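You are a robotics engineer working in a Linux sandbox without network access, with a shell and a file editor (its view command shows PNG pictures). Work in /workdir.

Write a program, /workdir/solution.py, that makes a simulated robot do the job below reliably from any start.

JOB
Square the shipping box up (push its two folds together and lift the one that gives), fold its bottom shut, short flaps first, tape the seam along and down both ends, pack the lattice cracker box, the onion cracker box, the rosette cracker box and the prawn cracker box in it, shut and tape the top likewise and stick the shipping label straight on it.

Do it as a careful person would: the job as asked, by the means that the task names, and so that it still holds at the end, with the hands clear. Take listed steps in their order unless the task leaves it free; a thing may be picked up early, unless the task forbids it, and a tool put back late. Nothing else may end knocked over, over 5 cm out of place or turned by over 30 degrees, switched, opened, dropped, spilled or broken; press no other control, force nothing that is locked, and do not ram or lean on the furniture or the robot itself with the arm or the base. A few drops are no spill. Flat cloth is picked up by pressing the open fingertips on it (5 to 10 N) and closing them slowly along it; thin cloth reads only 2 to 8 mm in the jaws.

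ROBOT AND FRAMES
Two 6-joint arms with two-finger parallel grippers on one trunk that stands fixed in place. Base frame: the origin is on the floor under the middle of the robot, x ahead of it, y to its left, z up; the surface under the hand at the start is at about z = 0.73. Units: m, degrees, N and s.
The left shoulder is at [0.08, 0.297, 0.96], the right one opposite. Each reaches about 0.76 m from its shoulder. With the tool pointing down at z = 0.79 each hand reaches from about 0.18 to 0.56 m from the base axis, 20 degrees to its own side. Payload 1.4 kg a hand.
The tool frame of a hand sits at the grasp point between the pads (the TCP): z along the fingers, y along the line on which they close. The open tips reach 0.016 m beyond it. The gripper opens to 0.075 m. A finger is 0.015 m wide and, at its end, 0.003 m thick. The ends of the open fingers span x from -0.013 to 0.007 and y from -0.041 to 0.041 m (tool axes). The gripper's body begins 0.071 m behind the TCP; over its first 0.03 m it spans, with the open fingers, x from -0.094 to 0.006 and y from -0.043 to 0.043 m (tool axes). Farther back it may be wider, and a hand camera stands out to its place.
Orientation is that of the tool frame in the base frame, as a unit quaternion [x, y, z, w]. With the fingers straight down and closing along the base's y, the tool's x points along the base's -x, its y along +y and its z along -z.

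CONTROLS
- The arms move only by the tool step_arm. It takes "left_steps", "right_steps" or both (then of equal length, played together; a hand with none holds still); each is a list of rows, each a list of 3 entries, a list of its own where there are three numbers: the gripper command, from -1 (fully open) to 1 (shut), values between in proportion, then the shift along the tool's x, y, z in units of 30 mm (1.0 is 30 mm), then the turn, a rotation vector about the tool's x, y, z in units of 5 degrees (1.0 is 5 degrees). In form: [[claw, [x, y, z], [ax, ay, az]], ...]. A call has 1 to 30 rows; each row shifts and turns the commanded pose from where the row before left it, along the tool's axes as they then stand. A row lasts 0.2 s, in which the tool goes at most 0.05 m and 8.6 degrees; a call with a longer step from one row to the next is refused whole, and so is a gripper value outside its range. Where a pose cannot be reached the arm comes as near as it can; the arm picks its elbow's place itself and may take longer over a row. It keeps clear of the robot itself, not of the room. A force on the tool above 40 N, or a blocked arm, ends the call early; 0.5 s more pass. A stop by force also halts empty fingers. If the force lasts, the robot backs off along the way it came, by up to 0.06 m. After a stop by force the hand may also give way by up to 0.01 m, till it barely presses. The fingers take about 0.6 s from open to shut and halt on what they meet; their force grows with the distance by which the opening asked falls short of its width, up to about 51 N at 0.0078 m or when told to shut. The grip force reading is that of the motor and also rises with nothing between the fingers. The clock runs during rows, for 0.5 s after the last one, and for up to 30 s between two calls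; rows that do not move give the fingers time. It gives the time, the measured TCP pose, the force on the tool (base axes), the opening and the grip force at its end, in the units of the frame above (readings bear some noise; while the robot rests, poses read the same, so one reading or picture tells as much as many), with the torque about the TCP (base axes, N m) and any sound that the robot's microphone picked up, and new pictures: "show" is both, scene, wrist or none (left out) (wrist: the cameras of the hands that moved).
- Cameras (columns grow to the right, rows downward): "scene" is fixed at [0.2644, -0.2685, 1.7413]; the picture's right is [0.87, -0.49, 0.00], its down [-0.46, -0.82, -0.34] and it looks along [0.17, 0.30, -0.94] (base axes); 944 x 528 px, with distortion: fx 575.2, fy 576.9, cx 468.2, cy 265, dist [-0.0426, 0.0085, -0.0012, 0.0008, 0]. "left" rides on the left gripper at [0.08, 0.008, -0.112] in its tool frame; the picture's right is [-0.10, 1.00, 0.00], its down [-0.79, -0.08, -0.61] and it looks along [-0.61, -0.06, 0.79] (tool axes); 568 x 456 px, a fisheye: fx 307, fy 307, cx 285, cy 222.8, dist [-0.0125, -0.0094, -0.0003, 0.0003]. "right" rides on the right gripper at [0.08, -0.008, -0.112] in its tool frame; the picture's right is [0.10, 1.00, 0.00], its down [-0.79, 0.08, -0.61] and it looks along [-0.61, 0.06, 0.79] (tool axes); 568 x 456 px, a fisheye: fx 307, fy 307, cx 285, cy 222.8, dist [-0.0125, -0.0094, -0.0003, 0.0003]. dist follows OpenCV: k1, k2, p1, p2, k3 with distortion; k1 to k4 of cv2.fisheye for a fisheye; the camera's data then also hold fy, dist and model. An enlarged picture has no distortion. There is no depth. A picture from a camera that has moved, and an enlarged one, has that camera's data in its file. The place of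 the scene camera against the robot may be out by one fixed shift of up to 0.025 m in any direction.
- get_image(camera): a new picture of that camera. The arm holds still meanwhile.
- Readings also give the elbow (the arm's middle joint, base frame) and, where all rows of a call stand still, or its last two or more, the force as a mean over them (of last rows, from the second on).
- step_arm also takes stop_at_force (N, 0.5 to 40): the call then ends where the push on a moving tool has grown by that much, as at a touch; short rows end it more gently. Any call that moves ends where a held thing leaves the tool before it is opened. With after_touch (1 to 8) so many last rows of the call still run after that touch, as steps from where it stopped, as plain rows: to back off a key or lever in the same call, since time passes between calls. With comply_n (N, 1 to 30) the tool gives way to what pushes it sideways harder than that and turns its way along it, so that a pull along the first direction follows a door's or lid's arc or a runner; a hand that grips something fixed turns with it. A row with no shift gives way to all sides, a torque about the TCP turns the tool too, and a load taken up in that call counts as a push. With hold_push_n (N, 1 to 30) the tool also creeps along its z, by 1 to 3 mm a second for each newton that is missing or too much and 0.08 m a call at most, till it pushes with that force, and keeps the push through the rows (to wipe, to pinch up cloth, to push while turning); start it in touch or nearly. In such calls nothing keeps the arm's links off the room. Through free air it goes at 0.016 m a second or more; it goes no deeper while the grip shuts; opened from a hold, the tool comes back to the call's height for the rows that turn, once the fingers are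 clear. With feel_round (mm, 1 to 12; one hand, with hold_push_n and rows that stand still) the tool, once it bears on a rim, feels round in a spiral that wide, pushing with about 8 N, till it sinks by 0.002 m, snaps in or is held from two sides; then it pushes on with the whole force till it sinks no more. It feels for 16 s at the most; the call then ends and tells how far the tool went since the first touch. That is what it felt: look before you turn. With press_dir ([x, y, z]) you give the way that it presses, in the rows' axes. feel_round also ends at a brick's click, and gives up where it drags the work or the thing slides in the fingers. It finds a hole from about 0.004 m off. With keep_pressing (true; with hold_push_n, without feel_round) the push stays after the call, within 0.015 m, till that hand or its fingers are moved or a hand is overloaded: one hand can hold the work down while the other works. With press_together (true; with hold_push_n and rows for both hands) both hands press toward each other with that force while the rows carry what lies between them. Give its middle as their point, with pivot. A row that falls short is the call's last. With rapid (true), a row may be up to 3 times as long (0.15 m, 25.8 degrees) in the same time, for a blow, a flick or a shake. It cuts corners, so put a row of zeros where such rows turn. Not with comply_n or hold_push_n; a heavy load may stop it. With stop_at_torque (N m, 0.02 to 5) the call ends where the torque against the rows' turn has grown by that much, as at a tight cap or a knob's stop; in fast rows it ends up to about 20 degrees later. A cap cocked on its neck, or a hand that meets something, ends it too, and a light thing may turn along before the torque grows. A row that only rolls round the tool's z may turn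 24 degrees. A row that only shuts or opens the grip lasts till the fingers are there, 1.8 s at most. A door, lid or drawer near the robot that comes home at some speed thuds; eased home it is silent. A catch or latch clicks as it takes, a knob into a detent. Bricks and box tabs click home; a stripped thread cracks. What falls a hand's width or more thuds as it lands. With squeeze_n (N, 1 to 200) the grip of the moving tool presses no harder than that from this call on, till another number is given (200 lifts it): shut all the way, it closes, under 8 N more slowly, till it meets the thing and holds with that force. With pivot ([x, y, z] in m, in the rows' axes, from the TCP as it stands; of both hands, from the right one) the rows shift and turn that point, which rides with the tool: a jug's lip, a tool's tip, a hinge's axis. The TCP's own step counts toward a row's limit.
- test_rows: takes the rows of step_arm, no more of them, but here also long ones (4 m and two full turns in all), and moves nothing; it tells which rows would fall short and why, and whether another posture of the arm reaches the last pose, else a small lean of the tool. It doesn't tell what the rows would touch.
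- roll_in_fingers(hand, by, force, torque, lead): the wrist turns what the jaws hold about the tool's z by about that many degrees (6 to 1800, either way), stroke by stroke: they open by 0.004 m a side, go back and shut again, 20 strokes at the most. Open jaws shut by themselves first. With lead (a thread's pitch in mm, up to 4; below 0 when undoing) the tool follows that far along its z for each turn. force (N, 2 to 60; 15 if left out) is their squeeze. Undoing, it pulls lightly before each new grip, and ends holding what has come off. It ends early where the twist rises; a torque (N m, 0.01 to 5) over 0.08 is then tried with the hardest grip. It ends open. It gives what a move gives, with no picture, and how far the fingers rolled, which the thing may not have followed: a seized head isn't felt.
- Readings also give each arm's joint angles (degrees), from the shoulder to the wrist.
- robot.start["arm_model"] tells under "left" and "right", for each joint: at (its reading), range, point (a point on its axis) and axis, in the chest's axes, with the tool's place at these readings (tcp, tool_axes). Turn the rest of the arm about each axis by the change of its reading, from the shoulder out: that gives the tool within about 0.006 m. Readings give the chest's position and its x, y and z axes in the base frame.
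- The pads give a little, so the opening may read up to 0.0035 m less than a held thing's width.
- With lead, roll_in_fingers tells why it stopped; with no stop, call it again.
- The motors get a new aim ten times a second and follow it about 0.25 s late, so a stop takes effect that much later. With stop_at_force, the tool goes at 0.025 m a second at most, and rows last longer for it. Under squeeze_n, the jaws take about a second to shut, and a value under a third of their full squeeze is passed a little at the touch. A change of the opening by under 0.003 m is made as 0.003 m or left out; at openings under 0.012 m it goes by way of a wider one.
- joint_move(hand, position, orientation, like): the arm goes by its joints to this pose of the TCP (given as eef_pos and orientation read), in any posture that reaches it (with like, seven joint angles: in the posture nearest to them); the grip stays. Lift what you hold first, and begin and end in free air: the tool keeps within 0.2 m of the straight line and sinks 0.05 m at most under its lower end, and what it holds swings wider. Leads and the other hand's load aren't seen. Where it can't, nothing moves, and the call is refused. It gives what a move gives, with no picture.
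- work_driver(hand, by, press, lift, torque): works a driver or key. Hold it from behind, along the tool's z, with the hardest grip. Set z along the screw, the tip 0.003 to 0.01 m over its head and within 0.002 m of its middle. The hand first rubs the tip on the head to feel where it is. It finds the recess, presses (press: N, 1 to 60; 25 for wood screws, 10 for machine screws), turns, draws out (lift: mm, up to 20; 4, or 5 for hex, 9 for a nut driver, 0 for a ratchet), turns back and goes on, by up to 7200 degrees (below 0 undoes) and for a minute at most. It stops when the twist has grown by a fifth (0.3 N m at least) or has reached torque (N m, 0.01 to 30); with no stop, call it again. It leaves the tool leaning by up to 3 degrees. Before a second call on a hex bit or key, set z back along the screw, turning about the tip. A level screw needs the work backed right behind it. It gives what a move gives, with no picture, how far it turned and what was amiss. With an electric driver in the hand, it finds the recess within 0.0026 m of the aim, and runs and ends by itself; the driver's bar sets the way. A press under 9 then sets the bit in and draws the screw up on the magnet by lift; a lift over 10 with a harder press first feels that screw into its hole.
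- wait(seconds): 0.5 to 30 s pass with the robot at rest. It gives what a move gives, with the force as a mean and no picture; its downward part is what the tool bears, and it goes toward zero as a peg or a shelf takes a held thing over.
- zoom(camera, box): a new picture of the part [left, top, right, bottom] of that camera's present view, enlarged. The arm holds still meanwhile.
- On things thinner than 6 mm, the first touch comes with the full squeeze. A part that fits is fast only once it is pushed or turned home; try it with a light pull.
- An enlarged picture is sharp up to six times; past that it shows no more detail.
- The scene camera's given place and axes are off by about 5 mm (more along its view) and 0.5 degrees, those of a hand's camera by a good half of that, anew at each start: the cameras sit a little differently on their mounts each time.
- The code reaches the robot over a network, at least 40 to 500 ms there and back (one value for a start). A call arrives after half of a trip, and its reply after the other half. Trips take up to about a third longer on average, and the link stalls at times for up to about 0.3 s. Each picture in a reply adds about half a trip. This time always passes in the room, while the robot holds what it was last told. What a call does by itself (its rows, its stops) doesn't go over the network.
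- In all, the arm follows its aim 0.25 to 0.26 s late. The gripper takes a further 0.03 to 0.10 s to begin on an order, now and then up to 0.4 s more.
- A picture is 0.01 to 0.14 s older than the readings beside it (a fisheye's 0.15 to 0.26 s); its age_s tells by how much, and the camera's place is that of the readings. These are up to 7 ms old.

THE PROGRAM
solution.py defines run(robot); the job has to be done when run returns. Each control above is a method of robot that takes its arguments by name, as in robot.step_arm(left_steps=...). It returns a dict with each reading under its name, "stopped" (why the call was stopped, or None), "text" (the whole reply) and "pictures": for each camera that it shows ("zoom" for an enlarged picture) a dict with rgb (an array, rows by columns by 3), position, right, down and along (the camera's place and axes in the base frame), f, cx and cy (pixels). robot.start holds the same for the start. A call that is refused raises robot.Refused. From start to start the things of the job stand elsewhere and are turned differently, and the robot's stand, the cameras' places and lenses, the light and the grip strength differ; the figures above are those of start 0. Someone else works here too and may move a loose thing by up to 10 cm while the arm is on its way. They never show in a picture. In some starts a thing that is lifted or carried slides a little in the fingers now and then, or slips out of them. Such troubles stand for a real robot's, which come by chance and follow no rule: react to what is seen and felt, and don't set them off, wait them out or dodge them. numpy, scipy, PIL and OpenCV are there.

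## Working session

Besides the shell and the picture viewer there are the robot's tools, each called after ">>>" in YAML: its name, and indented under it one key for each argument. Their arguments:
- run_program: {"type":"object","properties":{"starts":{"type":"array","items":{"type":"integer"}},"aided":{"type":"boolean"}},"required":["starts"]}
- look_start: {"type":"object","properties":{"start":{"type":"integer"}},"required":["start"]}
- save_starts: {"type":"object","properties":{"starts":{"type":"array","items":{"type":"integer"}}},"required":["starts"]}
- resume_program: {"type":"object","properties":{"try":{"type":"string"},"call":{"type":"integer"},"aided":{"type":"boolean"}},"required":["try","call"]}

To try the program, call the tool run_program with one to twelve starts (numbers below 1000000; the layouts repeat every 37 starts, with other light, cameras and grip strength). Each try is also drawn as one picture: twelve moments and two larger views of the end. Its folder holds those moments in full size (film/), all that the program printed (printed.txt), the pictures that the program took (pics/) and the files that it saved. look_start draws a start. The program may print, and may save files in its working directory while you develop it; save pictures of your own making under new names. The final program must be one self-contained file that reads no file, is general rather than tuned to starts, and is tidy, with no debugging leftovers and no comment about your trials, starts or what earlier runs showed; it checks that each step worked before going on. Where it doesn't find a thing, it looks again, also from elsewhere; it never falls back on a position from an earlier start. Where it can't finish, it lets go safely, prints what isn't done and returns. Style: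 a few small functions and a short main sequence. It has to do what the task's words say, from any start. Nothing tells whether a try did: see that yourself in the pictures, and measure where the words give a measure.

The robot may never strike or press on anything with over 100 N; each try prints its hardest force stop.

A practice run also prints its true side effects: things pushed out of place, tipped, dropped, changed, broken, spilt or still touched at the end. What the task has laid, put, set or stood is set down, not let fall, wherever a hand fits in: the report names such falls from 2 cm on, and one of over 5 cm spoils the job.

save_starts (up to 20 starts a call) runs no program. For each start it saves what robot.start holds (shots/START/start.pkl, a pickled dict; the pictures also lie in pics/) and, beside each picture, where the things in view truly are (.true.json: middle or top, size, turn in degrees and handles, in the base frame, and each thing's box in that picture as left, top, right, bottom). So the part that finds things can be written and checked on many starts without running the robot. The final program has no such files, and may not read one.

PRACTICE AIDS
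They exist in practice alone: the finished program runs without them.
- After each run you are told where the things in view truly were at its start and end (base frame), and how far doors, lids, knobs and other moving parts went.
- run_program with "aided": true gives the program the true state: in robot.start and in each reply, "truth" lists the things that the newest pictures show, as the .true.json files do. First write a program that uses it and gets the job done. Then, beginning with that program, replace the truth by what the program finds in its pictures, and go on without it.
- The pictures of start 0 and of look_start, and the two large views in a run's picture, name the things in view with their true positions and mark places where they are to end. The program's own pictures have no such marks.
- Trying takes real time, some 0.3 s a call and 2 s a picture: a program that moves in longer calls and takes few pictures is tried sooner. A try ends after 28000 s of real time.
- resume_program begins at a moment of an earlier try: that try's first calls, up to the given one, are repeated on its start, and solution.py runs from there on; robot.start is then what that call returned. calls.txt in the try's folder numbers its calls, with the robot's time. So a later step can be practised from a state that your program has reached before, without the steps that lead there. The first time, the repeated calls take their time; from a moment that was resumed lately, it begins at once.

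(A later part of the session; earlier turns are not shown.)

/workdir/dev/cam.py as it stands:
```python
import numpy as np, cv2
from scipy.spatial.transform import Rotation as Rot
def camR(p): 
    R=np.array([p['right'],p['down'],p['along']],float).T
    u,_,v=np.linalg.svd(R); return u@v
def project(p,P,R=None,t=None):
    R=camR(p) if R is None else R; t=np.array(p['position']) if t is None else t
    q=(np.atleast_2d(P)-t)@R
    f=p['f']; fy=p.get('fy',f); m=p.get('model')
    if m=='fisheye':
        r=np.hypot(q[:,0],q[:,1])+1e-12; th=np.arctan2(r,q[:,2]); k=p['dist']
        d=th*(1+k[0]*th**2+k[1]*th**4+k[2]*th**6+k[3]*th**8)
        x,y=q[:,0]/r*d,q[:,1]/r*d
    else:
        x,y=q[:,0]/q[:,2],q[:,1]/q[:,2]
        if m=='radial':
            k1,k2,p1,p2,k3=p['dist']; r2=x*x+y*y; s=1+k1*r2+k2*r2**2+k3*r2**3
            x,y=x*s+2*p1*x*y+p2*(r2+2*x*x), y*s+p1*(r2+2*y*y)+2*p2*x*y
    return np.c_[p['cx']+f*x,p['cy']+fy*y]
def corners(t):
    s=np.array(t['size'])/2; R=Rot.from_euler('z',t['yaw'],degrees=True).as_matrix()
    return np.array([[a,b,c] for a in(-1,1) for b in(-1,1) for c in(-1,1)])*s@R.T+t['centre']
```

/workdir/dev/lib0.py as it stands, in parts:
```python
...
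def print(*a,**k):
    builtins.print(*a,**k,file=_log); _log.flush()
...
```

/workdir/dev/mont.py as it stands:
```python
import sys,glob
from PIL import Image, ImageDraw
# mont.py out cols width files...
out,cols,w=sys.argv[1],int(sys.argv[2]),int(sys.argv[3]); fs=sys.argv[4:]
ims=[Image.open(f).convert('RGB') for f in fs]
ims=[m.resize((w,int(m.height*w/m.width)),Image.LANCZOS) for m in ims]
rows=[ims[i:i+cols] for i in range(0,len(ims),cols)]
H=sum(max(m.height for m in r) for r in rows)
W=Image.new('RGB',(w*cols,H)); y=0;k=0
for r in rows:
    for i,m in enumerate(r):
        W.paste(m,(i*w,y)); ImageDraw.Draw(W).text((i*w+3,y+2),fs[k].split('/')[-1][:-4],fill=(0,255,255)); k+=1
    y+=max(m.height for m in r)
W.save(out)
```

>>> resume_program:
  try: "runs/011_start25"
  call: 24
  aided: true

```text
start 25: the program ran to its end; ended at 110 s after 17 calls; force stops 0; side effects: order carton front bottom is still touched; order carton left bottom is still touched; picture: runs/012_start25/film.png
truly, at the start (base frame, m): shipping box middle [0.487, -0.078, 0.732], turned -96.0 degrees; lattice cracker box middle [0.438, 0.198, 0.749], turned -59.0 degrees; shipping box inside top [0.443, -0.074, 0.813], turned -96.0 degrees; onion cracker box middle [0.428, 0.38, 0.749], turned -116.0 degrees; rosette cracker box middle [0.608, 0.143, 0.749], turned 148.0 degrees; prawn cracker box middle [0.547, 0.274, 0.749], turned -74.0 degrees; shipping label middle [0.665, 0.283, 0.805], turned -54.0 degrees; shipping box left bottom flap middle [0.403, -0.04, 0.738], turned to 0.0 degrees (shut 90.0, open 0.0); shipping box front bottom flap middle [0.396, -0.069, 0.732], turned to 0.0 degrees (shut 90.0, open 0.0); shipping box back bottom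 flap middle [0.381, -0.229, 0.741], turned to 0.0 degrees (shut 90.0, open 0.0); shipping box left wall middle [0.49, -0.048, 0.738], turned to 2.0 degrees (shut 90.0, open 0.0); shipping box back wall middle [0.472, -0.238, 0.741], turned to 178.0 degrees (shut 90.0, open 0.0); label feeder middle [0.686, 0.298, 0.767], turned -54.0 degrees; shipping box left top flap middle [0.577, -0.057, 0.738], turned to 0.0 degrees (shut 90.0, open 0.0); shipping box front top flap middle [0.578, -0.087, 0.732], turned to 0.0 degrees (shut 90.0, open 0.0); shipping box back top flap middle [0.562, -0.247, 0.741], turned to 0.0 degrees (shut 90.0, open 0.0)
truly, at the end (base frame, m): shipping box middle [0.526, -0.107, 0.732], turned -107.0 degrees; lattice cracker box middle [0.438, 0.198, 0.749], turned -59.0 degrees; shipping box inside top [0.484, -0.095, 0.814], turned -107.0 degrees; onion cracker box middle [0.428, 0.38, 0.749], turned -116.0 degrees; rosette cracker box middle [0.608, 0.143, 0.749], turned 148.0 degrees; prawn cracker box middle [0.547, 0.274, 0.749], turned -74.0 degrees; shipping label middle [0.665, 0.283, 0.805], turned -54.0 degrees; shipping box front bottom flap middle [0.439, -0.081, 0.732], turned to -0.5 degrees (shut 90.0, open 0.0); shipping box left bottom flap middle [0.454, -0.045, 0.771], turned to -0.5 degrees (shut 90.0, open 0.0); shipping box back wall middle [0.486, -0.246, 0.805], turned to 154.5 degrees (shut 90.0, open 0.0); shipping box right wall middle [0.474, -0.283, 0.767], turned to 25.5 degrees (shut 90.0, open 0.0); shipping box back bottom flap middle [0.398, -0.22, 0.805], turned to 0.0 degrees (shut 90.0, open 0.0); shipping box right bottom flap middle [0.391, -0.258, 0.767], turned to -0.0 degrees (shut 90.0, open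 0.0); shipping box left wall middle [0.538, -0.07, 0.77], turned to 25.5 degrees (shut 90.0, open 0.0); shipping box back top flap middle [0.573, -0.272, 0.804], turned to 0.0 degrees (shut 90.0, open 0.0); shipping box right top flap middle [0.558, -0.308, 0.766], turned to -0.0 degrees (shut 90.0, open 0.0)
truly, parts that move: shipping box left bottom flap turns from 90 (shut) to 0 (open) degrees: 0 at the start, -0.6 to 0 on the way, -0.5 at the end; shipping box front bottom flap turns from 90 (shut) to 0 (open) degrees: 0 at the start, -0.5 to 0.1 on the way, -0.5 at the end; shipping box back bottom flap turns from 90 (shut) to 0 (open) degrees: 0 at the start, 0 to 0 on the way, 0 at the end; shipping box left wall turns from 90 (shut) to 0 (open) degrees: 2 at the start, 2 to 86.2 on the way, 25.5 at the end; shipping box back wall turns from 90 (shut) to 0 (open) degrees: 178 at the start, 93.8 to 178 on the way, 154.5 at the end; shipping box left top flap turns from 90 (shut) to 0 (open) degrees: 0 at the start, 0 to 0.9 on the way, 0.9 at the end; shipping box front top flap turns from 90 (shut) to 0 (open) degrees: 0 at the start, 0 to 0.1 on the way, 0.1 at the end; shipping box back top flap turns from 90 (shut) to 0 (open) degrees: 0 at the start, 0 to 0 on the way, 0 at the end
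```

```bash
cd /workdir; d=$(ls -d runs/* | tail -1); echo $d; cat $d/log.txt;  python3 dev/mont.py pics/b.png 3 600 $(ls $d/pics/*scene.png | tail -3)
```

```text
runs/012_start25
rel t=49.1 | l [0.503 0.037 0.756] e=[ 8 13  8] F=[0 2 1] w=75 | r [ 0.452 -0.322  0.842] e=[-2  2  2] F=[0 0 0] w=75
     box [0.483, -0.075, 0.732] yaw -96.0 tilt 0 wall 38.6 bot(l,r,f,b) [0.0, -0.0, None, 0.0] top [0.9, -0.0, 0.1, None]
rel t=51.0 | l [0.496 0.052 0.758] e=[ -2  -1 -10] F=[ 2  0 -1] w=75 | r [ 0.449 -0.369  0.843] e=[0 5 3] F=[-3  2  0] w=75
     box [0.481, -0.078, 0.732] yaw -96.0 tilt 0 wall 30.0 bot(l,r,f,b) [0.0, -0.0, 0.1, None] top [0.9, -0.0, 0.1, 0.0]
box [0.481, -0.078, 0.732] yaw -96.0 tilt 0 wall 30.0 bot(l,r,f,b) [0.0, -0.0, 0.1, None] top [0.9, -0.0, 0.1, 0.0]
(array([ 49.4176,  44.2221, 124.959 , -43.3151, 101.7686,   8.3882]), np.float64(44.68494886085658))
pin t=72.5 | l [ 0.397 -0.057  0.756] e=[  6 -13  24] F=[-2  1  5] w=0 | r [ 0.446 -0.37   0.884] e=[-2  3 -6] F=[ 1  0 -1] w=0
     box [0.526, -0.107, 0.732] yaw -106.0 tilt 0 wall 25.5 bot(l,r,f,b) [-0.6, -0.0, -0.4, 0.0] top [None, -0.0, None, 0.0]
50 t=78.3 | l [ 0.397 -0.057  0.756] e=[  6 -13  24] F=[-2  2  6] w=0 | r [ 0.451 -0.319  0.856] e=[-2 -3 -4] F=[ 3 -1 -1] w=0
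     box [0.526, -0.107, 0.732] yaw -106.0 tilt 0 wall 25.5 bot(l,r,f,b) [-0.6, -0.0, -0.4, 0.0] top [None, -0.0, None, 0.0]
70 t=80.2 | l [ 0.397 -0.057  0.756] e=[  6 -13  23] F=[-3  1  5] w=0 | r [ 0.458 -0.254  0.856] e=[-2 -4 -5] F=[ 2 -1 -1] w=0
     box [0.526, -0.107, 0.732] yaw -106.0 tilt 0 wall 25.5 bot(l,r,f,b) [-0.6, -0.0, -0.4, 0.0] top [None, -0.0, None, 0.0]
90 t=81.8 | l [ 0.397 -0.057  0.756] e=[  6 -13  23] F=[-3  2  5] w=0 | r [ 0.462 -0.202  0.857] e=[-3 -3 -3] F=[ 2 -1  0] w=0
     box [0.526, -0.107, 0.732] yaw -106.0 tilt 0 wall 25.5 bot(l,r,f,b) [-0.6, -0.0, -0.4, 0.0] top [None, -0.0, None, 0.0]
105 t=83.3 | l [ 0.397 -0.057  0.756] e=[  6 -13  23] F=[-2  1  6] w=0 | r [ 0.465 -0.17   0.857] e=[-4 -2 -3] F=[0 0 0] w=0
     box [0.526, -0.107, 0.732] yaw -106.0 tilt 0 wall 25.5 bot(l,r,f,b) [-0.6, -0.0, -0.4, 0.0] top [None, -0.0, None, 0.0]
120 t=84.7 | l [ 0.397 -0.057  0.756] e=[  6 -13  24] F=[-3  0  5] w=0 | r [ 0.47  -0.131  0.858] e=[-2 -1 -2] F=[ 1  0 -1] w=0
     box [0.526, -0.107, 0.732] yaw -106.0 tilt 0 wall 25.5 bot(l,r,f,b) [-0.6, -0.0, -0.4, 0.0] top [0.9, None, None, 0.0]
rel t=88.4 | l [ 0.397 -0.057  0.756] e=[  6 -13  24] F=[-2  2  6] w=0 | r [ 0.452 -0.304  0.874] e=[-2  4  4] F=[-4  2  0] w=0
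     box [0.526, -0.107, 0.732] yaw -106.0 tilt 0 wall 25.5 bot(l,r,f,b) [-0.6, -0.0, -0.4, 0.0] top [None, -0.0, None, 0.0]
box [0.526, -0.107, 0.732] yaw -107.0 tilt 0 wall 25.5 bot(l,r,f,b) [-0.5, -0.0, -0.5, 0.0] top [None, -0.0, None, 0.0]
```

View /workdir/pics/b.png

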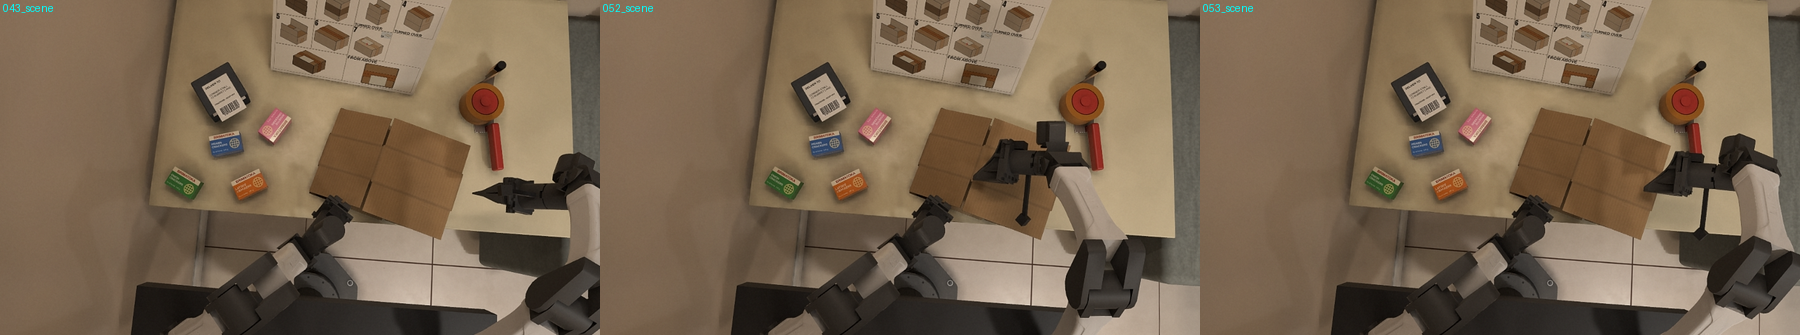

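```bash
cd /workdir
cat > dev/gunshape.py <<'EOF'
import sys; sys.path.insert(0,'dev')
from cam import *
import json
from PIL import Image
p=json.load(open('runs/003_start1/pics/006_zoom.json'))
R=camR(p); t=np.array(p['position'])
def bp(u,v,z):
    d=R@[(u-p['cx'])/p['f'],(v-p['cy'])/p['f'],1]; return t+d*(z-t[2])/d[2]
pts={'roller':(502,69,0.786),'roller_r':(519,69,0.786),'blade_tip':(470,93,0.784),'blade_in':(485,101,0.784),'roll':(451,231,0.784),'roll_r':(528,231,0.784),'hub_r':(504,231,0.785),'h0a':(474,311,0.775),'h0b':(514,306,0.775),'h1a':(513,493,0.775),'h1b':(553,488,0.775),'plate':(425,343,0.733),'plate2':(468,335,0.733),'plate3':(478,112,0.733),'plate4':(445,110,0.733)}
P={k:bp(*v) for k,v in pts.items()}
h0=(P['h0a']+P['h0b'])/2; h1=(P['h1a']+P['h1b'])/2; g=(h0-h1)/np.linalg.norm(h0-h1); n=np.array([-g[1],g[0],0]); o=(h0+h1)/2
print('yaw',np.degrees(np.arctan2(g[1],g[0])),o)
for k,v in P.items(): print(k,np.round([(v-o)@g,(v-o)@n],4))
EOF
python3 dev/gunshape.py; python3 - <<'EOF'
import json,glob
for f in sorted(glob.glob('/workdir/shots/*/pics/*.true.json')):
    for t in json.load(open(f))['things']:
        if t['name'] in('red tape gun','leaflet'): print(f[15:],t)
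EOF
```

```text
yaw 16.014469579902276 [ 0.32816355 -0.44759307  0.775     ]
roller [ 0.2292 -0.0362]
roller_r [ 0.2272 -0.048 ]
blade_tip [ 0.2164 -0.0113]
blade_in [ 0.209  -0.0205]
roll [0.1225 0.0223]
roll_r [ 0.1134 -0.0307]
hub_r [ 0.1162 -0.0137]
h0a [0.065  0.0142]
h0b [ 0.0637 -0.0142]
h1a [-0.0637  0.014 ]
h1b [-0.065 -0.014]
plate [0.0487 0.0355]
plate2 [0.0491 0.0034]
plate3 [ 0.2097 -0.0384]
plate4 [ 0.2153 -0.0146]
18/pics/000_left.true.json {'name': 'red tape gun', 'centre': [0.194, -0.438, 0.759], 'size': [0.307, 0.125, 0.058], 'yaw': -34.0, 'tilt': 0, 'foot_top_z': [0.73, 0.788], 'handles': [[0.107, -0.401, 0.759]], 'box': [-52, 182, -47, 205]}
18/pics/000_right.true.json {'name': 'red tape gun', 'centre': [0.194, -0.438, 0.759], 'size': [0.307, 0.125, 0.058], 'yaw': -34.0, 'tilt': 0, 'foot_top_z': [0.73, 0.788], 'handles': [[0.107, -0.401, 0.759]], 'box': [-22, -96, 152, 82]}
18/pics/000_scene.true.json {'name': 'red tape gun', 'centre': [0.194, -0.438, 0.759], 'size': [0.307, 0.125, 0.058], 'yaw': -34.0, 'tilt': 0, 'foot_top_z': [0.73, 0.788], 'handles': [[0.107, -0.401, 0.759]], 'box': [677, 241, 737, 307]}
21/pics/000_left.true.json {'name': 'leaflet', 'centre': [0.505, -0.571, 0.863], 'size': [0.42, 0.193, 0.265], 'yaw': -125.0, 'tilt': 0, 'foot_top_z': [0.73, 0.995], 'box': [-52, 248, 46, 416]}
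21/pics/000_right.true.json {'name': 'leaflet', 'centre': [0.505, -0.571, 0.863], 'size': [0.42, 0.193, 0.265], 'yaw': -125.0, 'tilt': 0, 'foot_top_z': [0.73, 0.995], 'box': [-43, 56, 194, 414]}
21/pics/000_scene.true.json {'name': 'leaflet', 'centre': [0.505, -0.571, 0.863], 'size': [0.42, 0.193, 0.265], 'yaw': -125.0, 'tilt': 0, 'foot_top_z': [0.73, 0.995], 'box': [510, 70, 720, 190]}
22/pics/000_left.true.json {'name': 'red tape gun', 'centre': [0.201, -0.379, 0.759], 'size': [0.307, 0.125, 0.058], 'yaw': -45.0, 'tilt': 0, 'foot_top_z': [0.73, 0.788], 'handles': [[0.124, -0.325, 0.759]], 'box': [-46, 63, -11, 143]}
22/pics/000_right.true.json {'name': 'red tape gun', 'centre': [0.201, -0.379, 0.759], 'size': [0.307, 0.125, 0.058], 'yaw': -45.0, 'tilt': 0, 'foot_top_z': [0.73, 0.788], 'handles': [[0.124, -0.325, 0.759]], 'box': [-16, -94, 170, 89]}
22/pics/000_scene.true.json {'name': 'red tape gun', 'centre': [0.201, -0.379, 0.759], 'size': [0.307, 0.125, 0.058], 'yaw': -45.0, 'tilt': 0, 'foot_top_z': [0.73, 0.788], 'handles': [[0.124, -0.325, 0.759]], 'box': [685, 312, 764, 389]}
28/pics/000_left.true.json {'name': 'red tape gun', 'centre': [0.155, -0.478, 0.759], 'size': [0.307, 0.125, 0.058], 'yaw': -41.0, 'tilt': 0, 'foot_top_z': [0.73, 0.788], 'handles': [[0.074, -0.429, 0.759]]}
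28/pics/000_right.true.json {'name': 'red tape gun', 'centre': [0.155, -0.478, 0.759], 'size': [0.307, 0.125, 0.058], 'yaw': -41.0, 'tilt': 0, 'foot_top_z': [0.73, 0.788], 'handles': [[0.074, -0.429, 0.759]], 'box': [-16, -102, 175, 59]}
28/pics/000_scene.true.json {'name': 'red tape gun', 'centre': [0.155, -0.478, 0.759], 'size': [0.307, 0.125, 0.058], 'yaw': -41.0, 'tilt': 0, 'foot_top_z': [0.73, 0.788], 'handles': [[0.074, -0.429, 0.759]], 'box': [494, 82, 542, 132]}
34/pics/000_left.true.json {'name': 'red tape gun', 'centre': [0.156, -0.497, 0.759], 'size': [0.307, 0.125, 0.058], 'yaw': -14.0, 'tilt': 0, 'foot_top_z': [0.73, 0.788], 'handles': [[0.061, -0.491, 0.759]], 'box': [-50, 98, -25, 179]}
34/pics/000_right.true.json {'name': 'red tape gun', 'centre': [0.156, -0.497, 0.759], 'size': [0.307, 0.125, 0.058], 'yaw': -14.0, 'tilt': 0, 'foot_top_z': [0.73, 0.788], 'handles': [[0.061, -0.491, 0.759]], 'box': [-27, -93, 143, 100]}
34/pics/000_scene.true.json {'name': 'red tape gun', 'centre': [0.156, -0.497, 0.759], 'size': [0.307, 0.125, 0.058], 'yaw': -14.0, 'tilt': 0, 'foot_top_z': [0.73, 0.788], 'handles': [[0.061, -0.491, 0.759]], 'box': [645, 134, 724, 218]}
36/pics/000_left.true.json {'name': 'leaflet', 'centre': [0.548, -0.359, 0.863], 'size': [0.42, 0.193, 0.265], 'yaw': -146.0, 'tilt': 0, 'foot_top_z': [0.73, 0.995], 'box': [-51, 167, 84, 420]}
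36/pics/000_right.true.json {'name': 'leaflet', 'centre': [0.548, -0.359, 0.863], 'size': [0.42, 0.193, 0.265], 'yaw': -146.0, 'tilt': 0, 'foot_top_z': [0.73, 0.995], 'box': [-39, 29, 301, 462]}
36/pics/000_scene.true.json {'name': 'leaflet', 'centre': [0.548, -0.359, 0.863], 'size': [0.42, 0.193, 0.265], 'yaw': -146.0, 'tilt': 0, 'foot_top_z': [0.73, 0.995], 'box': [437, -11, 666, 129]}
9/pics/000_left.true.json {'name': 'red tape gun', 'centre': [0.248, -0.459, 0.759], 'size': [0.307, 0.125, 0.058], 'yaw': -22.0, 'tilt': 0, 'foot_top_z': [0.73, 0.788], 'handles': [[0.155, -0.44, 0.759]], 'box': [-52, 65, 21, 214]}
9/pics/000_right.true.json {'name': 'red tape gun', 'centre': [0.248, -0.459, 0.759], 'size': [0.307, 0.125, 0.058], 'yaw': -22.0, 'tilt': 0, 'foot_top_z': [0.73, 0.788], 'handles': [[0.155, -0.44, 0.759]], 'box': [-9, -15, 121, 186]}
9/pics/000_scene.true.json {'name': 'red tape gun', 'centre': [0.248, -0.459, 0.759], 'size': [0.307, 0.125, 0.058], 'yaw': -22.0, 'tilt': 0, 'foot_top_z': [0.73, 0.788], 'handles': [[0.155, -0.44, 0.759]], 'box': [676, 173, 729, 245]}
```

```bash
cd /workdir; ls . dev runs; cat dev/lib0.py dev/kin.py
```

```text
.:
dev
lay.py
pics
runs
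shots
solution.py
start0

dev:
calchk.py
cam.py
e1.py
e2.py
e3.py
e4.py
e5.py
e6.py
e7.py
e8.py
gunshape.py
kin.py
lib0.py
mk.sh
mont.py

runs:
003_start1
004_start0
005_start0
006_start0
007_start0
008_start25
009_start25
010_start25
011_start25
012_start25
import numpy as np, cv2, json, pickle
from scipy.spatial.transform import Rotation as Rot
from PIL import Image
np.set_printoptions(precision=4,suppress=True,linewidth=200)
def unit(v):
    v=np.asarray(v,float); return v/np.linalg.norm(v)
def rot(axis,deg): return Rot.from_rotvec(unit(axis)*np.radians(deg)).as_matrix()
def pose(p,R):
    T=np.eye(4); T[:3,:3]=R; T[:3,3]=p; return T
def frame(z,x):
    z=unit(z); y=unit(np.cross(z,x)); return np.array([np.cross(y,z),y,z]).T
def down(yaw=0,pitch=0):
    return rot([0,0,1],yaw)@rot([0,1,0],-pitch)@np.diag([-1.,1,-1])
def lerp(A,B,s):
    w=Rot.from_matrix(A[:3,:3].T@B[:3,:3]).as_rotvec()
    return pose(A[:3,3]*(1-s)+B[:3,3]*s,A[:3,:3]@Rot.from_rotvec(w*s).as_matrix())
def gap(A,B):
    return np.linalg.norm(A[:3,3]-B[:3,3]),np.degrees(Rot.from_matrix(A[:3,:3].T@B[:3,:3]).magnitude())
def measured(r,h): return pose(r[h+'_eef_pos'],Rot.from_quat(r[h+'_orientation']).as_matrix())
def tr(r,name):
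    for t in r.get('truth',[]):
        if t['name']==name: return t
class Bot:
    def __init__(s,robot,resume=None):
        s.robot=robot; s.r=robot.start; s.hist={}
        if resume:
            H=pickle.load(open(f'/workdir/runs/{resume}/cmds.pkl','rb')); s.hist=H
            t=max(k for k in H if k<=s.r['time']+1e-6); s.cmd,s.grip=H[t]; s.hist={k:v for k,v in H.items() if k<=t}
            s.cmd=dict(s.cmd); s.grip=dict(s.grip)
            s.sc=robot.get_image(camera='scene')['pictures']['scene']; return
        s.sc=robot.get_image(camera='scene')['pictures']['scene']
        s.cmd={h:measured(s.r,h) for h in('left','right')}
        s.grip={h:(-1. if s.r[h+'_grip_width']>0.07 else 1.) for h in('left','right')}
    def T(s,h): return measured(s.r,h)
    def go(s,left=None,right=None,v=0.03,w=6.,gl=None,gr=None,hold=0,**kw):
        paths={h:([p] if isinstance(p,np.ndarray) else list(p)) for h,p in(('left',left),('right',right)) if p is not None}
        for h,g in(('left',gl),('right',gr)):
            if g is not None:
                s.grip[h]=g
                if h not in paths: paths[h]=[s.cmd[h]]*max([1]+[len(p) for p in paths.values()])
        n=len(next(iter(paths.values()))); seq={h:[s.cmd[h]] for h in paths}
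        for i in range(n):
            m=1
            for h in paths:
                d,a=gap(seq[h][-1],paths[h][i]); m=max(m,int(np.ceil(d/v-1e-6)),int(np.ceil(a/w-1e-6)))
            for h in paths:
                A=seq[h][-1]; seq[h]+=[lerp(A,paths[h][i],(k+1)/m) for k in range(m)]
        for h in paths: seq[h]+=[seq[h][-1]]*hold
        N=len(seq[h])-1
        for a in range(0,N,30):
            b=min(N,a+30); args={}
            for h in paths:
                rows=[]
                for k in range(a,b):
                    D=np.linalg.inv(seq[h][k])@seq[h][k+1]
                    rows.append([float(s.grip[h]),(D[:3,3]/0.03).tolist(),(np.degrees(Rot.from_matrix(D[:3,:3]).as_rotvec())/5).tolist()])
                args[h+'_steps']=rows
            k2=dict(kw)
            if b<N: k2.pop('show',None)
            s.r=s.robot.step_arm(**args,**k2)
            for h in paths: s.cmd[h]=seq[h][b]
            if s.r['stopped']:
                print('STOPPED',s.r['stopped'])
                for h in paths: s.cmd[h]=s.T(h)
                break
        s.hist[s.r['time']]=(dict(s.cmd),dict(s.grip)); pickle.dump(s.hist,open('cmds.pkl','wb'))
        if 'short' in s.r['text']: print('SHORT',[l for l in s.r['text'].split('\n') if 'short' in l])
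        return s.r
    def rep(s,tag=''):
        o=f'{tag} t={s.r["time"]} n={s.robot._n-1}'
        for h in('left','right'):
            T=s.T(h); e=(T[:3,3]-s.cmd[h][:3,3])*1000; a=np.degrees(Rot.from_matrix(T[:3,:3]@s.cmd[h][:3,:3].T).as_rotvec())
            o+=f'\n   {h[0]} p={T[:3,3].round(3)} e={e.round(1)} a={a.round(1)} F={s.r[h+"_contact_force"]} w={s.r[h+"_grip_width"]} q={np.round(s.r[h+"_joint angles"]).astype(int)[[0,1,3,4,5,6]]}'
        print(o)
import builtins
_log=open('log.txt','w') if __name__!='__main__' or True else None
def print(*a,**k):
    builtins.print(*a,**k,file=_log); _log.flush()
def camR(p): 
    u,_,v=np.linalg.svd(np.array([p['right'],p['down'],p['along']],float).T); return u@v
def project(p,P,R=None,t=None):
    R=camR(p) if R is None else R; t=np.array(p['position']) if t is None else t
    q=(np.atleast_2d(P)-t)@R
    f=p['f']; fy=p.get('fy',f); m=p.get('model')
    if m=='fisheye':
        r=np.hypot(q[:,0],q[:,1])+1e-12; th=np.arctan2(r,q[:,2]); k=p['dist']
        d=th*(1+k[0]*th**2+k[1]*th**4+k[2]*th**6+k[3]*th**8)
        x,y=q[:,0]/r*d,q[:,1]/r*d
    else:
        x,y=q[:,0]/q[:,2],q[:,1]/q[:,2]
        if m=='radial':
            k1,k2,p1,p2,k3=p['dist']; r2=x*x+y*y; s=1+k1*r2+k2*r2**2+k3*r2**3
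            x,y=x*s+2*p1*x*y+p2*(r2+2*x*x), y*s+p1*(r2+2*y*y)+2*p2*x*y
    return np.c_[p['cx']+f*x,p['cy']+fy*y]
def zoomat(b,P,rad,cam='scene'):
    p=b.sc if cam=='scene' else b.robot.get_image(camera=cam)['pictures'][cam]
    H,W=p['rgb'].shape[:2]
    u,v=project(p,P)[0]; k=rad*p['f']/np.linalg.norm(np.array(P)-p['position'])
    hh=min(k,H/2); ww=min(hh*W/H,W/2); u=np.clip(u,ww,W-ww); v=np.clip(v,hh,H-hh)
    r=b.robot.zoom(camera=cam,box=[int(u-ww),int(v-hh),int(u+ww),int(v+hh)])
    return r
LIM=np.array([[-148,148],[-88,118],[2,175],[-88,88],[2,178],[-118,118]],float)
SIDE={'left':1.,'right':-1.}
def fk(h,q,links=False):
    s=SIDE[h]; q=np.asarray(q,float)
    R=rot([0,0,1],-s*q[0]); p=np.array([0.06,0.3*s,0.96])+R@[0.02,0,0]; pts=[p]
    R=R@rot([0,1,0],q[1]); p=p+R@[0,0,0.264]; pts.append(p)
    R=R@rot([0,1,0],q[2]); p=p+R@[-0.06,0,0.245]; pts.append(p)
    R=R@rot([0,1,0],q[3]); p=p+R@[0,0,0.074]; pts.append(p)
    R=R@rot([1,0,0],-s*(q[4]-90))@rot([0,0,1],-s*q[5]); p=p+R@[0.044,0,0.1665]
    return (pose(p,R),pts) if links else pose(p,R)
def ik(h,T):
    s=SIDE[h]; R=T[:3,:3]; W=T[:3,3]-R@[0.044,0,0.1665]-[0.06,0.3*s,0.96]
    az=np.degrees(np.arctan2(W[1],W[0])); A=rot([0,0,1],az); M=A.T@R
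    ph=np.arctan2(M[0,2],M[2,2]); ph=ph+2*np.pi*(ph<-np.pi/4)
    yaw=np.degrees(np.arcsin(np.clip(-M[1,2],-1,1)))
    N=(rot([0,1,0],np.degrees(ph))@rot([1,0,0],yaw)).T@M
    roll=np.degrees(np.arctan2(N[1,0],N[0,0]))
    r=np.hypot(W[0],W[1])-0.02-0.074*np.sin(ph); z=W[2]-0.074*np.cos(ph)
    a,b=0.264,np.hypot(0.06,0.245); c=(r*r+z*z-a*a-b*b)/(2*a*b)
    e=np.arccos(np.clip(c,-1,1)); q2=np.degrees(np.arctan2(r,z)-np.arctan2(b*np.sin(e),a+b*np.cos(e)))
    q3=np.degrees(e+np.arctan2(0.06,0.245))
    q=np.array([-s*az,q2,q3,np.degrees(ph)-q2-q3,90-s*yaw,-s*roll])
    m=min((q-LIM[:,0]).min(),(LIM[:,1]-q).min(),np.degrees(e)-15 if c<1 else -15-100*(c-1))
    return q,m
def joints(r,h): return np.array(r[h+'_joint angles'])[[0,1,3,4,5,6]]
def jpath(h,A,B,n=8):
    qa,qb=ik(h,A)[0],ik(h,B)[0]
    return [fk(h,qa+(qb-qa)*(k+1)/n) for k in range(n-1)]+[B]
def jgo(b,left=None,right=None,**kw):
    a={}
    for h,T in(('left',left),('right',right)):
        if T is not None:
            q,m=ik(h,T)
            if m<0: print('UNREACHABLE',h,q.round(),m)
            a[h]=jpath(h,b.cmd[h],T)
    return b.go(**a,**kw)
def up(T,dz): return pose(T[:3,3]+[0,0,dz],T[:3,:3])
def sh(T,d): return pose(T[:3,3]+d,T[:3,:3])
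def tip(p,R,o=(-0.003,0,0.016)): return pose(np.array(p)-R@o,R)
def boxstate(r):
    o=[]
    for t in r.get('truth',[]):
        if t['name']=='shipping box': o.append(f"box {t['centre']} yaw {t['yaw']} tilt {t['tilt']}")
        elif 'now' in t: o.append(f"{''.join(w[0] for w in t['name'].split()[2:])}={t['now']}")
    return ' '.join(sorted(o))
KP=np.array([80,80,80,10,10,10.])
def jac(h,q):
    T=fk(h,q); J=np.zeros((6,6))
    for i in range(6):
        d=np.zeros(6); d[i]=0.01; U=fk(h,q+d)
        J[:3,i]=(U[:3,3]-T[:3,3])/np.radians(0.01); J[3:,i]=Rot.from_matrix(U[:3,:3]@T[:3,:3].T).as_rotvec()/np.radians(0.01)
    return J
def push(h,T,F,at=None):
    q=ik(h,T)[0]; F=np.array(F,float); M=np.zeros(3) if at is None else np.cross(np.array(at)-T[:3,3],F)
    return fk(h,q+np.degrees(jac(h,q).T@np.r_[F,M]/KP))
def dq(b,h):
    q=joints(b.r,h); d=ik(h,b.cmd[h])[0]-q
    tau=jac(h,q).T@np.r_[b.r[h+'_contact_force'],b.r[h+'_ft_torque']]
    print('   dq',h,d.round(1),'tau',tau.round(2),'kp',(-tau/np.radians(d)).round(0))
def flatframe(r):
    i=tr(r,'shipping box inside'); R=rot([0,0,1],i['yaw'])
    return pose(np.r_[i['top'][:2],0.73]+R@[0.08,0.045,0],R)
def lean(toward,tilt,roll):
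    """fingers down, leaning so the tips point toward the heading (deg) by tilt; roll = heading of tool -x"""
    return rot([np.sin(np.radians(toward)),-np.cos(np.radians(toward)),0],tilt)@down(roll)
def boxframe(r):
    t=tr(r,'shipping box'); return pose([t['centre'][0],t['centre'][1],0.73],rot([0,0,1],t['yaw']))
def boxstate(r):
    o={};s=''
    for t in r.get('truth',[]):
        if t['name']=='shipping box': s=f"box {t['centre']} yaw {t['yaw']} tilt {t['tilt']}"
        elif 'now' in t: o[''.join(w[0] for w in t['name'].split()[2:])]=t['now']
    w=o.get('lw',o.get('rw',180-o.get('bw',np.nan)))
    return f"{s} wall {w} bot(l,r,f,b) {[o.get(k+'bf') for k in 'lrfb']} top {[o.get(k+'tf') for k in 'lrfb']}"
def rep2(b,tag,hs=('left','right')):
    o=f'{tag} t={b.r["time"]}'
    for h in hs:
        T=b.T(h); o+=f' | {h[0]} {T[:3,3].round(3)} e={((T[:3,3]-b.cmd[h][:3,3])*1000).round().astype(int)} F={np.round(b.r[h+"_contact_force"]).astype(int)} w={b.r[h+"_grip_width"]*1000:.0f}'
    print(o+'\n     '+boxstate(b.r))
def sync(b,h,T):
    q=ik(h,T)[0]
    b.r=b.robot.joint_move(hand=h,position=T[:3,3].tolist(),orientation=Rot.from_matrix(T[:3,:3]).as_quat().tolist(),like=[q[0],q[1],0,q[2],q[3],q[4],q[5]]); b.cmd[h]=T
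```

```bash
cd /workdir; cat dev/e8.py; cat dev/mk.sh; cat dev/mont.py; cat lay.py; cat shots/25/pics/*scene*.true.json | head -c 5000
```

```text
def run(robot):
    b=Bot(robot,'011_start25'); F=boxframe(robot.start); yaw=-96
    P=lambda *p: F[:3,:3]@p+F[:3,3]; V=lambda *p: F[:3,:3]@p
    b.go(right=sh(b.cmd['right'],V(0.07,0,-0.04)),v=0.01); rep2(b,'rel')
    b.go(left=sh(b.cmd['left'],V(-0.03,0,0.02)),right=sh(b.cmd['right'],V(0.05,0,0.0)),v=0.01,show='scene'); rep2(b,'rel')
    print(boxstate(robot.wait(seconds=10)))
    b.go(left=up(b.cmd['left'],0.15),right=up(b.cmd['right'],0.05))
    r=robot.get_image(camera='scene'); F=boxframe(r)
    RL=down(-35,55)
    L=tip(P(-0.02,-0.085,0.0),RL,(0.007,0,0.016)); print(ik('left',L))
    jgo(b,left=sh(L,V(-0.06,-0.09,0.12)),gl=1,gr=1)
    b.go(left=[sh(L,V(-0.02,-0.08,0.03)),up(L,0.02),up(L,-0.012)],v=0.015,show='both'); rep2(b,'pin')
    RR=lean(yaw+180,50,yaw+90)
    jgo(b,right=tip(P(0.27,0,0.12),RR))
    for a in[50,70,90,105,120]:
        t=np.radians(a)
        b.go(right=tip(P(0.11+0.14/np.tan(t) if a<91 else 0.11+0.12/np.tan(t),0,0.12),RR),v=0.015); rep2(b,a)
    robot.get_image(camera='scene')
    b.go(right=tip(P(0.22,0,0.13),RR),v=0.015,show='scene'); rep2(b,'rel')
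    print(boxstate(robot.wait(seconds=20)))
#!/bin/bash
# usage: mk.sh lib exp
cd /workdir; cat "$@" > solution.py; python3 -c "import ast;ast.parse(open('solution.py').read())"
import sys,glob
from PIL import Image, ImageDraw
# mont.py out cols width files...
out,cols,w=sys.argv[1],int(sys.argv[2]),int(sys.argv[3]); fs=sys.argv[4:]
ims=[Image.open(f).convert('RGB') for f in fs]
ims=[m.resize((w,int(m.height*w/m.width)),Image.LANCZOS) for m in ims]
rows=[ims[i:i+cols] for i in range(0,len(ims),cols)]
H=sum(max(m.height for m in r) for r in rows)
W=Image.new('RGB',(w*cols,H)); y=0;k=0
for r in rows:
    for i,m in enumerate(r):
        W.paste(m,(i*w,y)); ImageDraw.Draw(W).text((i*w+3,y+2),fs[k].split('/')[-1][:-4],fill=(0,255,255)); k+=1
    y+=max(m.height for m in r)
W.save(out)
import json,glob,pickle,numpy as np
def truth(s):
    th={}
    for c in ['scene','left','right']:
        for t in json.load(open(f'shots/{s}/pics/000_{c}.true.json'))['things']:
            th.setdefault(t['name'],t)
    return th
if __name__=='__main__':
  for s in range(37):
    th=truth(s)
    d=pickle.load(open(f'shots/{s}/start.pkl','rb'))
    i=th['shipping box inside']; yaw=np.radians(i['yaw'])
    u=np.array([np.cos(yaw),np.sin(yaw)]); v=np.array([-u[1],u[0]])
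    c=np.array(i['top'][:2])+0.045*v
    mid=c+0.08*u
    g=th.get('red tape gun'); f=th.get('label feeder'); l=th.get('shipping label')
    print(s,'flatmid',mid.round(3),'yaw',i['yaw'],'| label',l and (l['centre'][:2],l['yaw']),'| gun',g and (g['centre'][:2],g['yaw'],g['handles']),'| cam',d['pictures']['scene']['position'].round(2),round(d['pictures']['scene']['f']), 'L',np.round(d['left_eef_pos'],2),'R',np.round(d['right_eef_pos'],2))
{"time_s": 0.0, "things": [{"name": "shipping box", "centre": [0.487, -0.078, 0.732], "size": [0.22, 0.101, 0.004], "yaw": -96.0, "tilt": 0, "foot_top_z": [0.73, 0.733]}, {"name": "lattice cracker box", "centre": [0.438, 0.198, 0.749], "size": [0.085, 0.054, 0.038], "yaw": -59.0, "tilt": 0, "foot_top_z": [0.73, 0.768], "box": [373, 266, 422, 317]}, {"name": "shipping box inside", "top": [0.443, -0.074, 0.813], "size": [0.208, 0.148], "yaw": -96.0}, {"name": "onion cracker box", "centre": [0.428, 0.38, 0.749], "size": [0.085, 0.054, 0.038], "yaw": -116.0, "tilt": 0, "foot_top_z": [0.73, 0.768]}, {"name": "rosette cracker box", "centre": [0.608, 0.143, 0.749], "size": [0.085, 0.054, 0.038], "yaw": 148.0, "tilt": 0, "foot_top_z": [0.73, 0.768], "box": [405, 169, 459, 229]}, {"name": "prawn cracker box", "centre": [0.547, 0.274, 0.749], "size": [0.085, 0.054, 0.038], "yaw": -74.0, "tilt": 0, "foot_top_z": [0.73, 0.768], "box": [338, 206, 384, 248]}, {"name": "shipping label", "centre": [0.665, 0.283, 0.805], "size": [0.076, 0.114, 0.0], "yaw": -54.0, "tilt": 0, "foot_top_z": [0.804, 0.806], "box": [318, 115, 388, 192]}, {"name": "shipping box left bottom flap", "centre": [0.403, -0.04, 0.738], "handles": [[0.369, -0.062, 0.739]], "moves": "turns", "axis": [-0.1, -0.99, 0.03], "pivot": [0.444, -0.044, 0.738], "now": 0.0, "shut_open": [90.0, 0.0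], "box": [480, 292, 574, 350]}, {"name": "shipping box front bottom flap", "centre": [0.396, -0.069, 0.732], "handles": [[0.368, -0.031, 0.732]], "moves": "turns", "axis": [0.1, 1.0, 0.0], "pivot": [0.437, -0.073, 0.732], "now": 0.0, "shut_open": [90.0, 0.0], "box": [479, 310, 600, 362]}, {"name": "shipping box back bottom flap", "centre": [0.381, -0.229, 0.741], "handles": [[0.345, -0.261, 0.741]], "moves": "turns", "axis": [-0.1, -1.0, 0.0], "pivot": [0.421, -0.233, 0.741], "now": 0.0, "shut_open": [90.0, 0.0], "box": [570, 310, 698, 378]}, {"name": "shipping box left wall", "centre": [0.49, -0.048, 0.738], "moves": "turns", "axis": [-1.0, 0.1, 0.0], "pivot": [0.482, -0.128, 0.739], "now": 2.0, "shut_open": [90.0, 0.0], "box": [485, 240, 584, 307]}, {"name": "shipping box back wall", "centre": [0.472, -0.238, 0.741], "moves": "turns", "axis": [-1.0, 0.1, 0.0], "pivot": [0.461, -0.347, 0.739], "now": 178.0, "shut_open": [90.0, 0.0], "box": [574, 252, 707, 332]}, {"name": "label feeder", "centre": [0.686, 0.298, 0.767], "size": [0.12, 0.118, 0.075], "yaw": -54.0, "tilt": 0, "foot_top_z": [0.73, 0.805], "box": [300, 97, 395, 193]}, {"name": "shipping box left top flap", "centre": [0.577, -0.057, 0.738], "handles": [[0.609, -0.06, 0.738]], "moves": "turns", "axis": [0.1, 0.99, -0.03], "pivot": [0.537, -0.053, 0.738], "now": 0.0, "shut_open": [90.0, 0.0], "box": [496, 198, 589, 255]}, {"name": "shipping box front top flap", "centre": [0.578, -0.087, 0.732], "handles": [[0.61, -0.091, 0.732]], "moves": "turns", "axis": [-0.1, -1.0, 0.0], "pivot": [0.538, -0.083, 0.732], "now": 0.0, "shut_open": [90.0, 0.0], "box": [504, 196, 592, 254]}, {"name": "shipping box back top flap", "centre": [0.562, -0.247, 0.741], "handles": [[0.595, -0.25, 0.741]], "moves": "turns", "axis": [0.1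, 1.0, 0.0], "pivot": [0.522, -0.243, 0.741], "now": 0.0, "shut_open": [90.0, 0.0], "box": [585, 209, 710, 274]}]}
```

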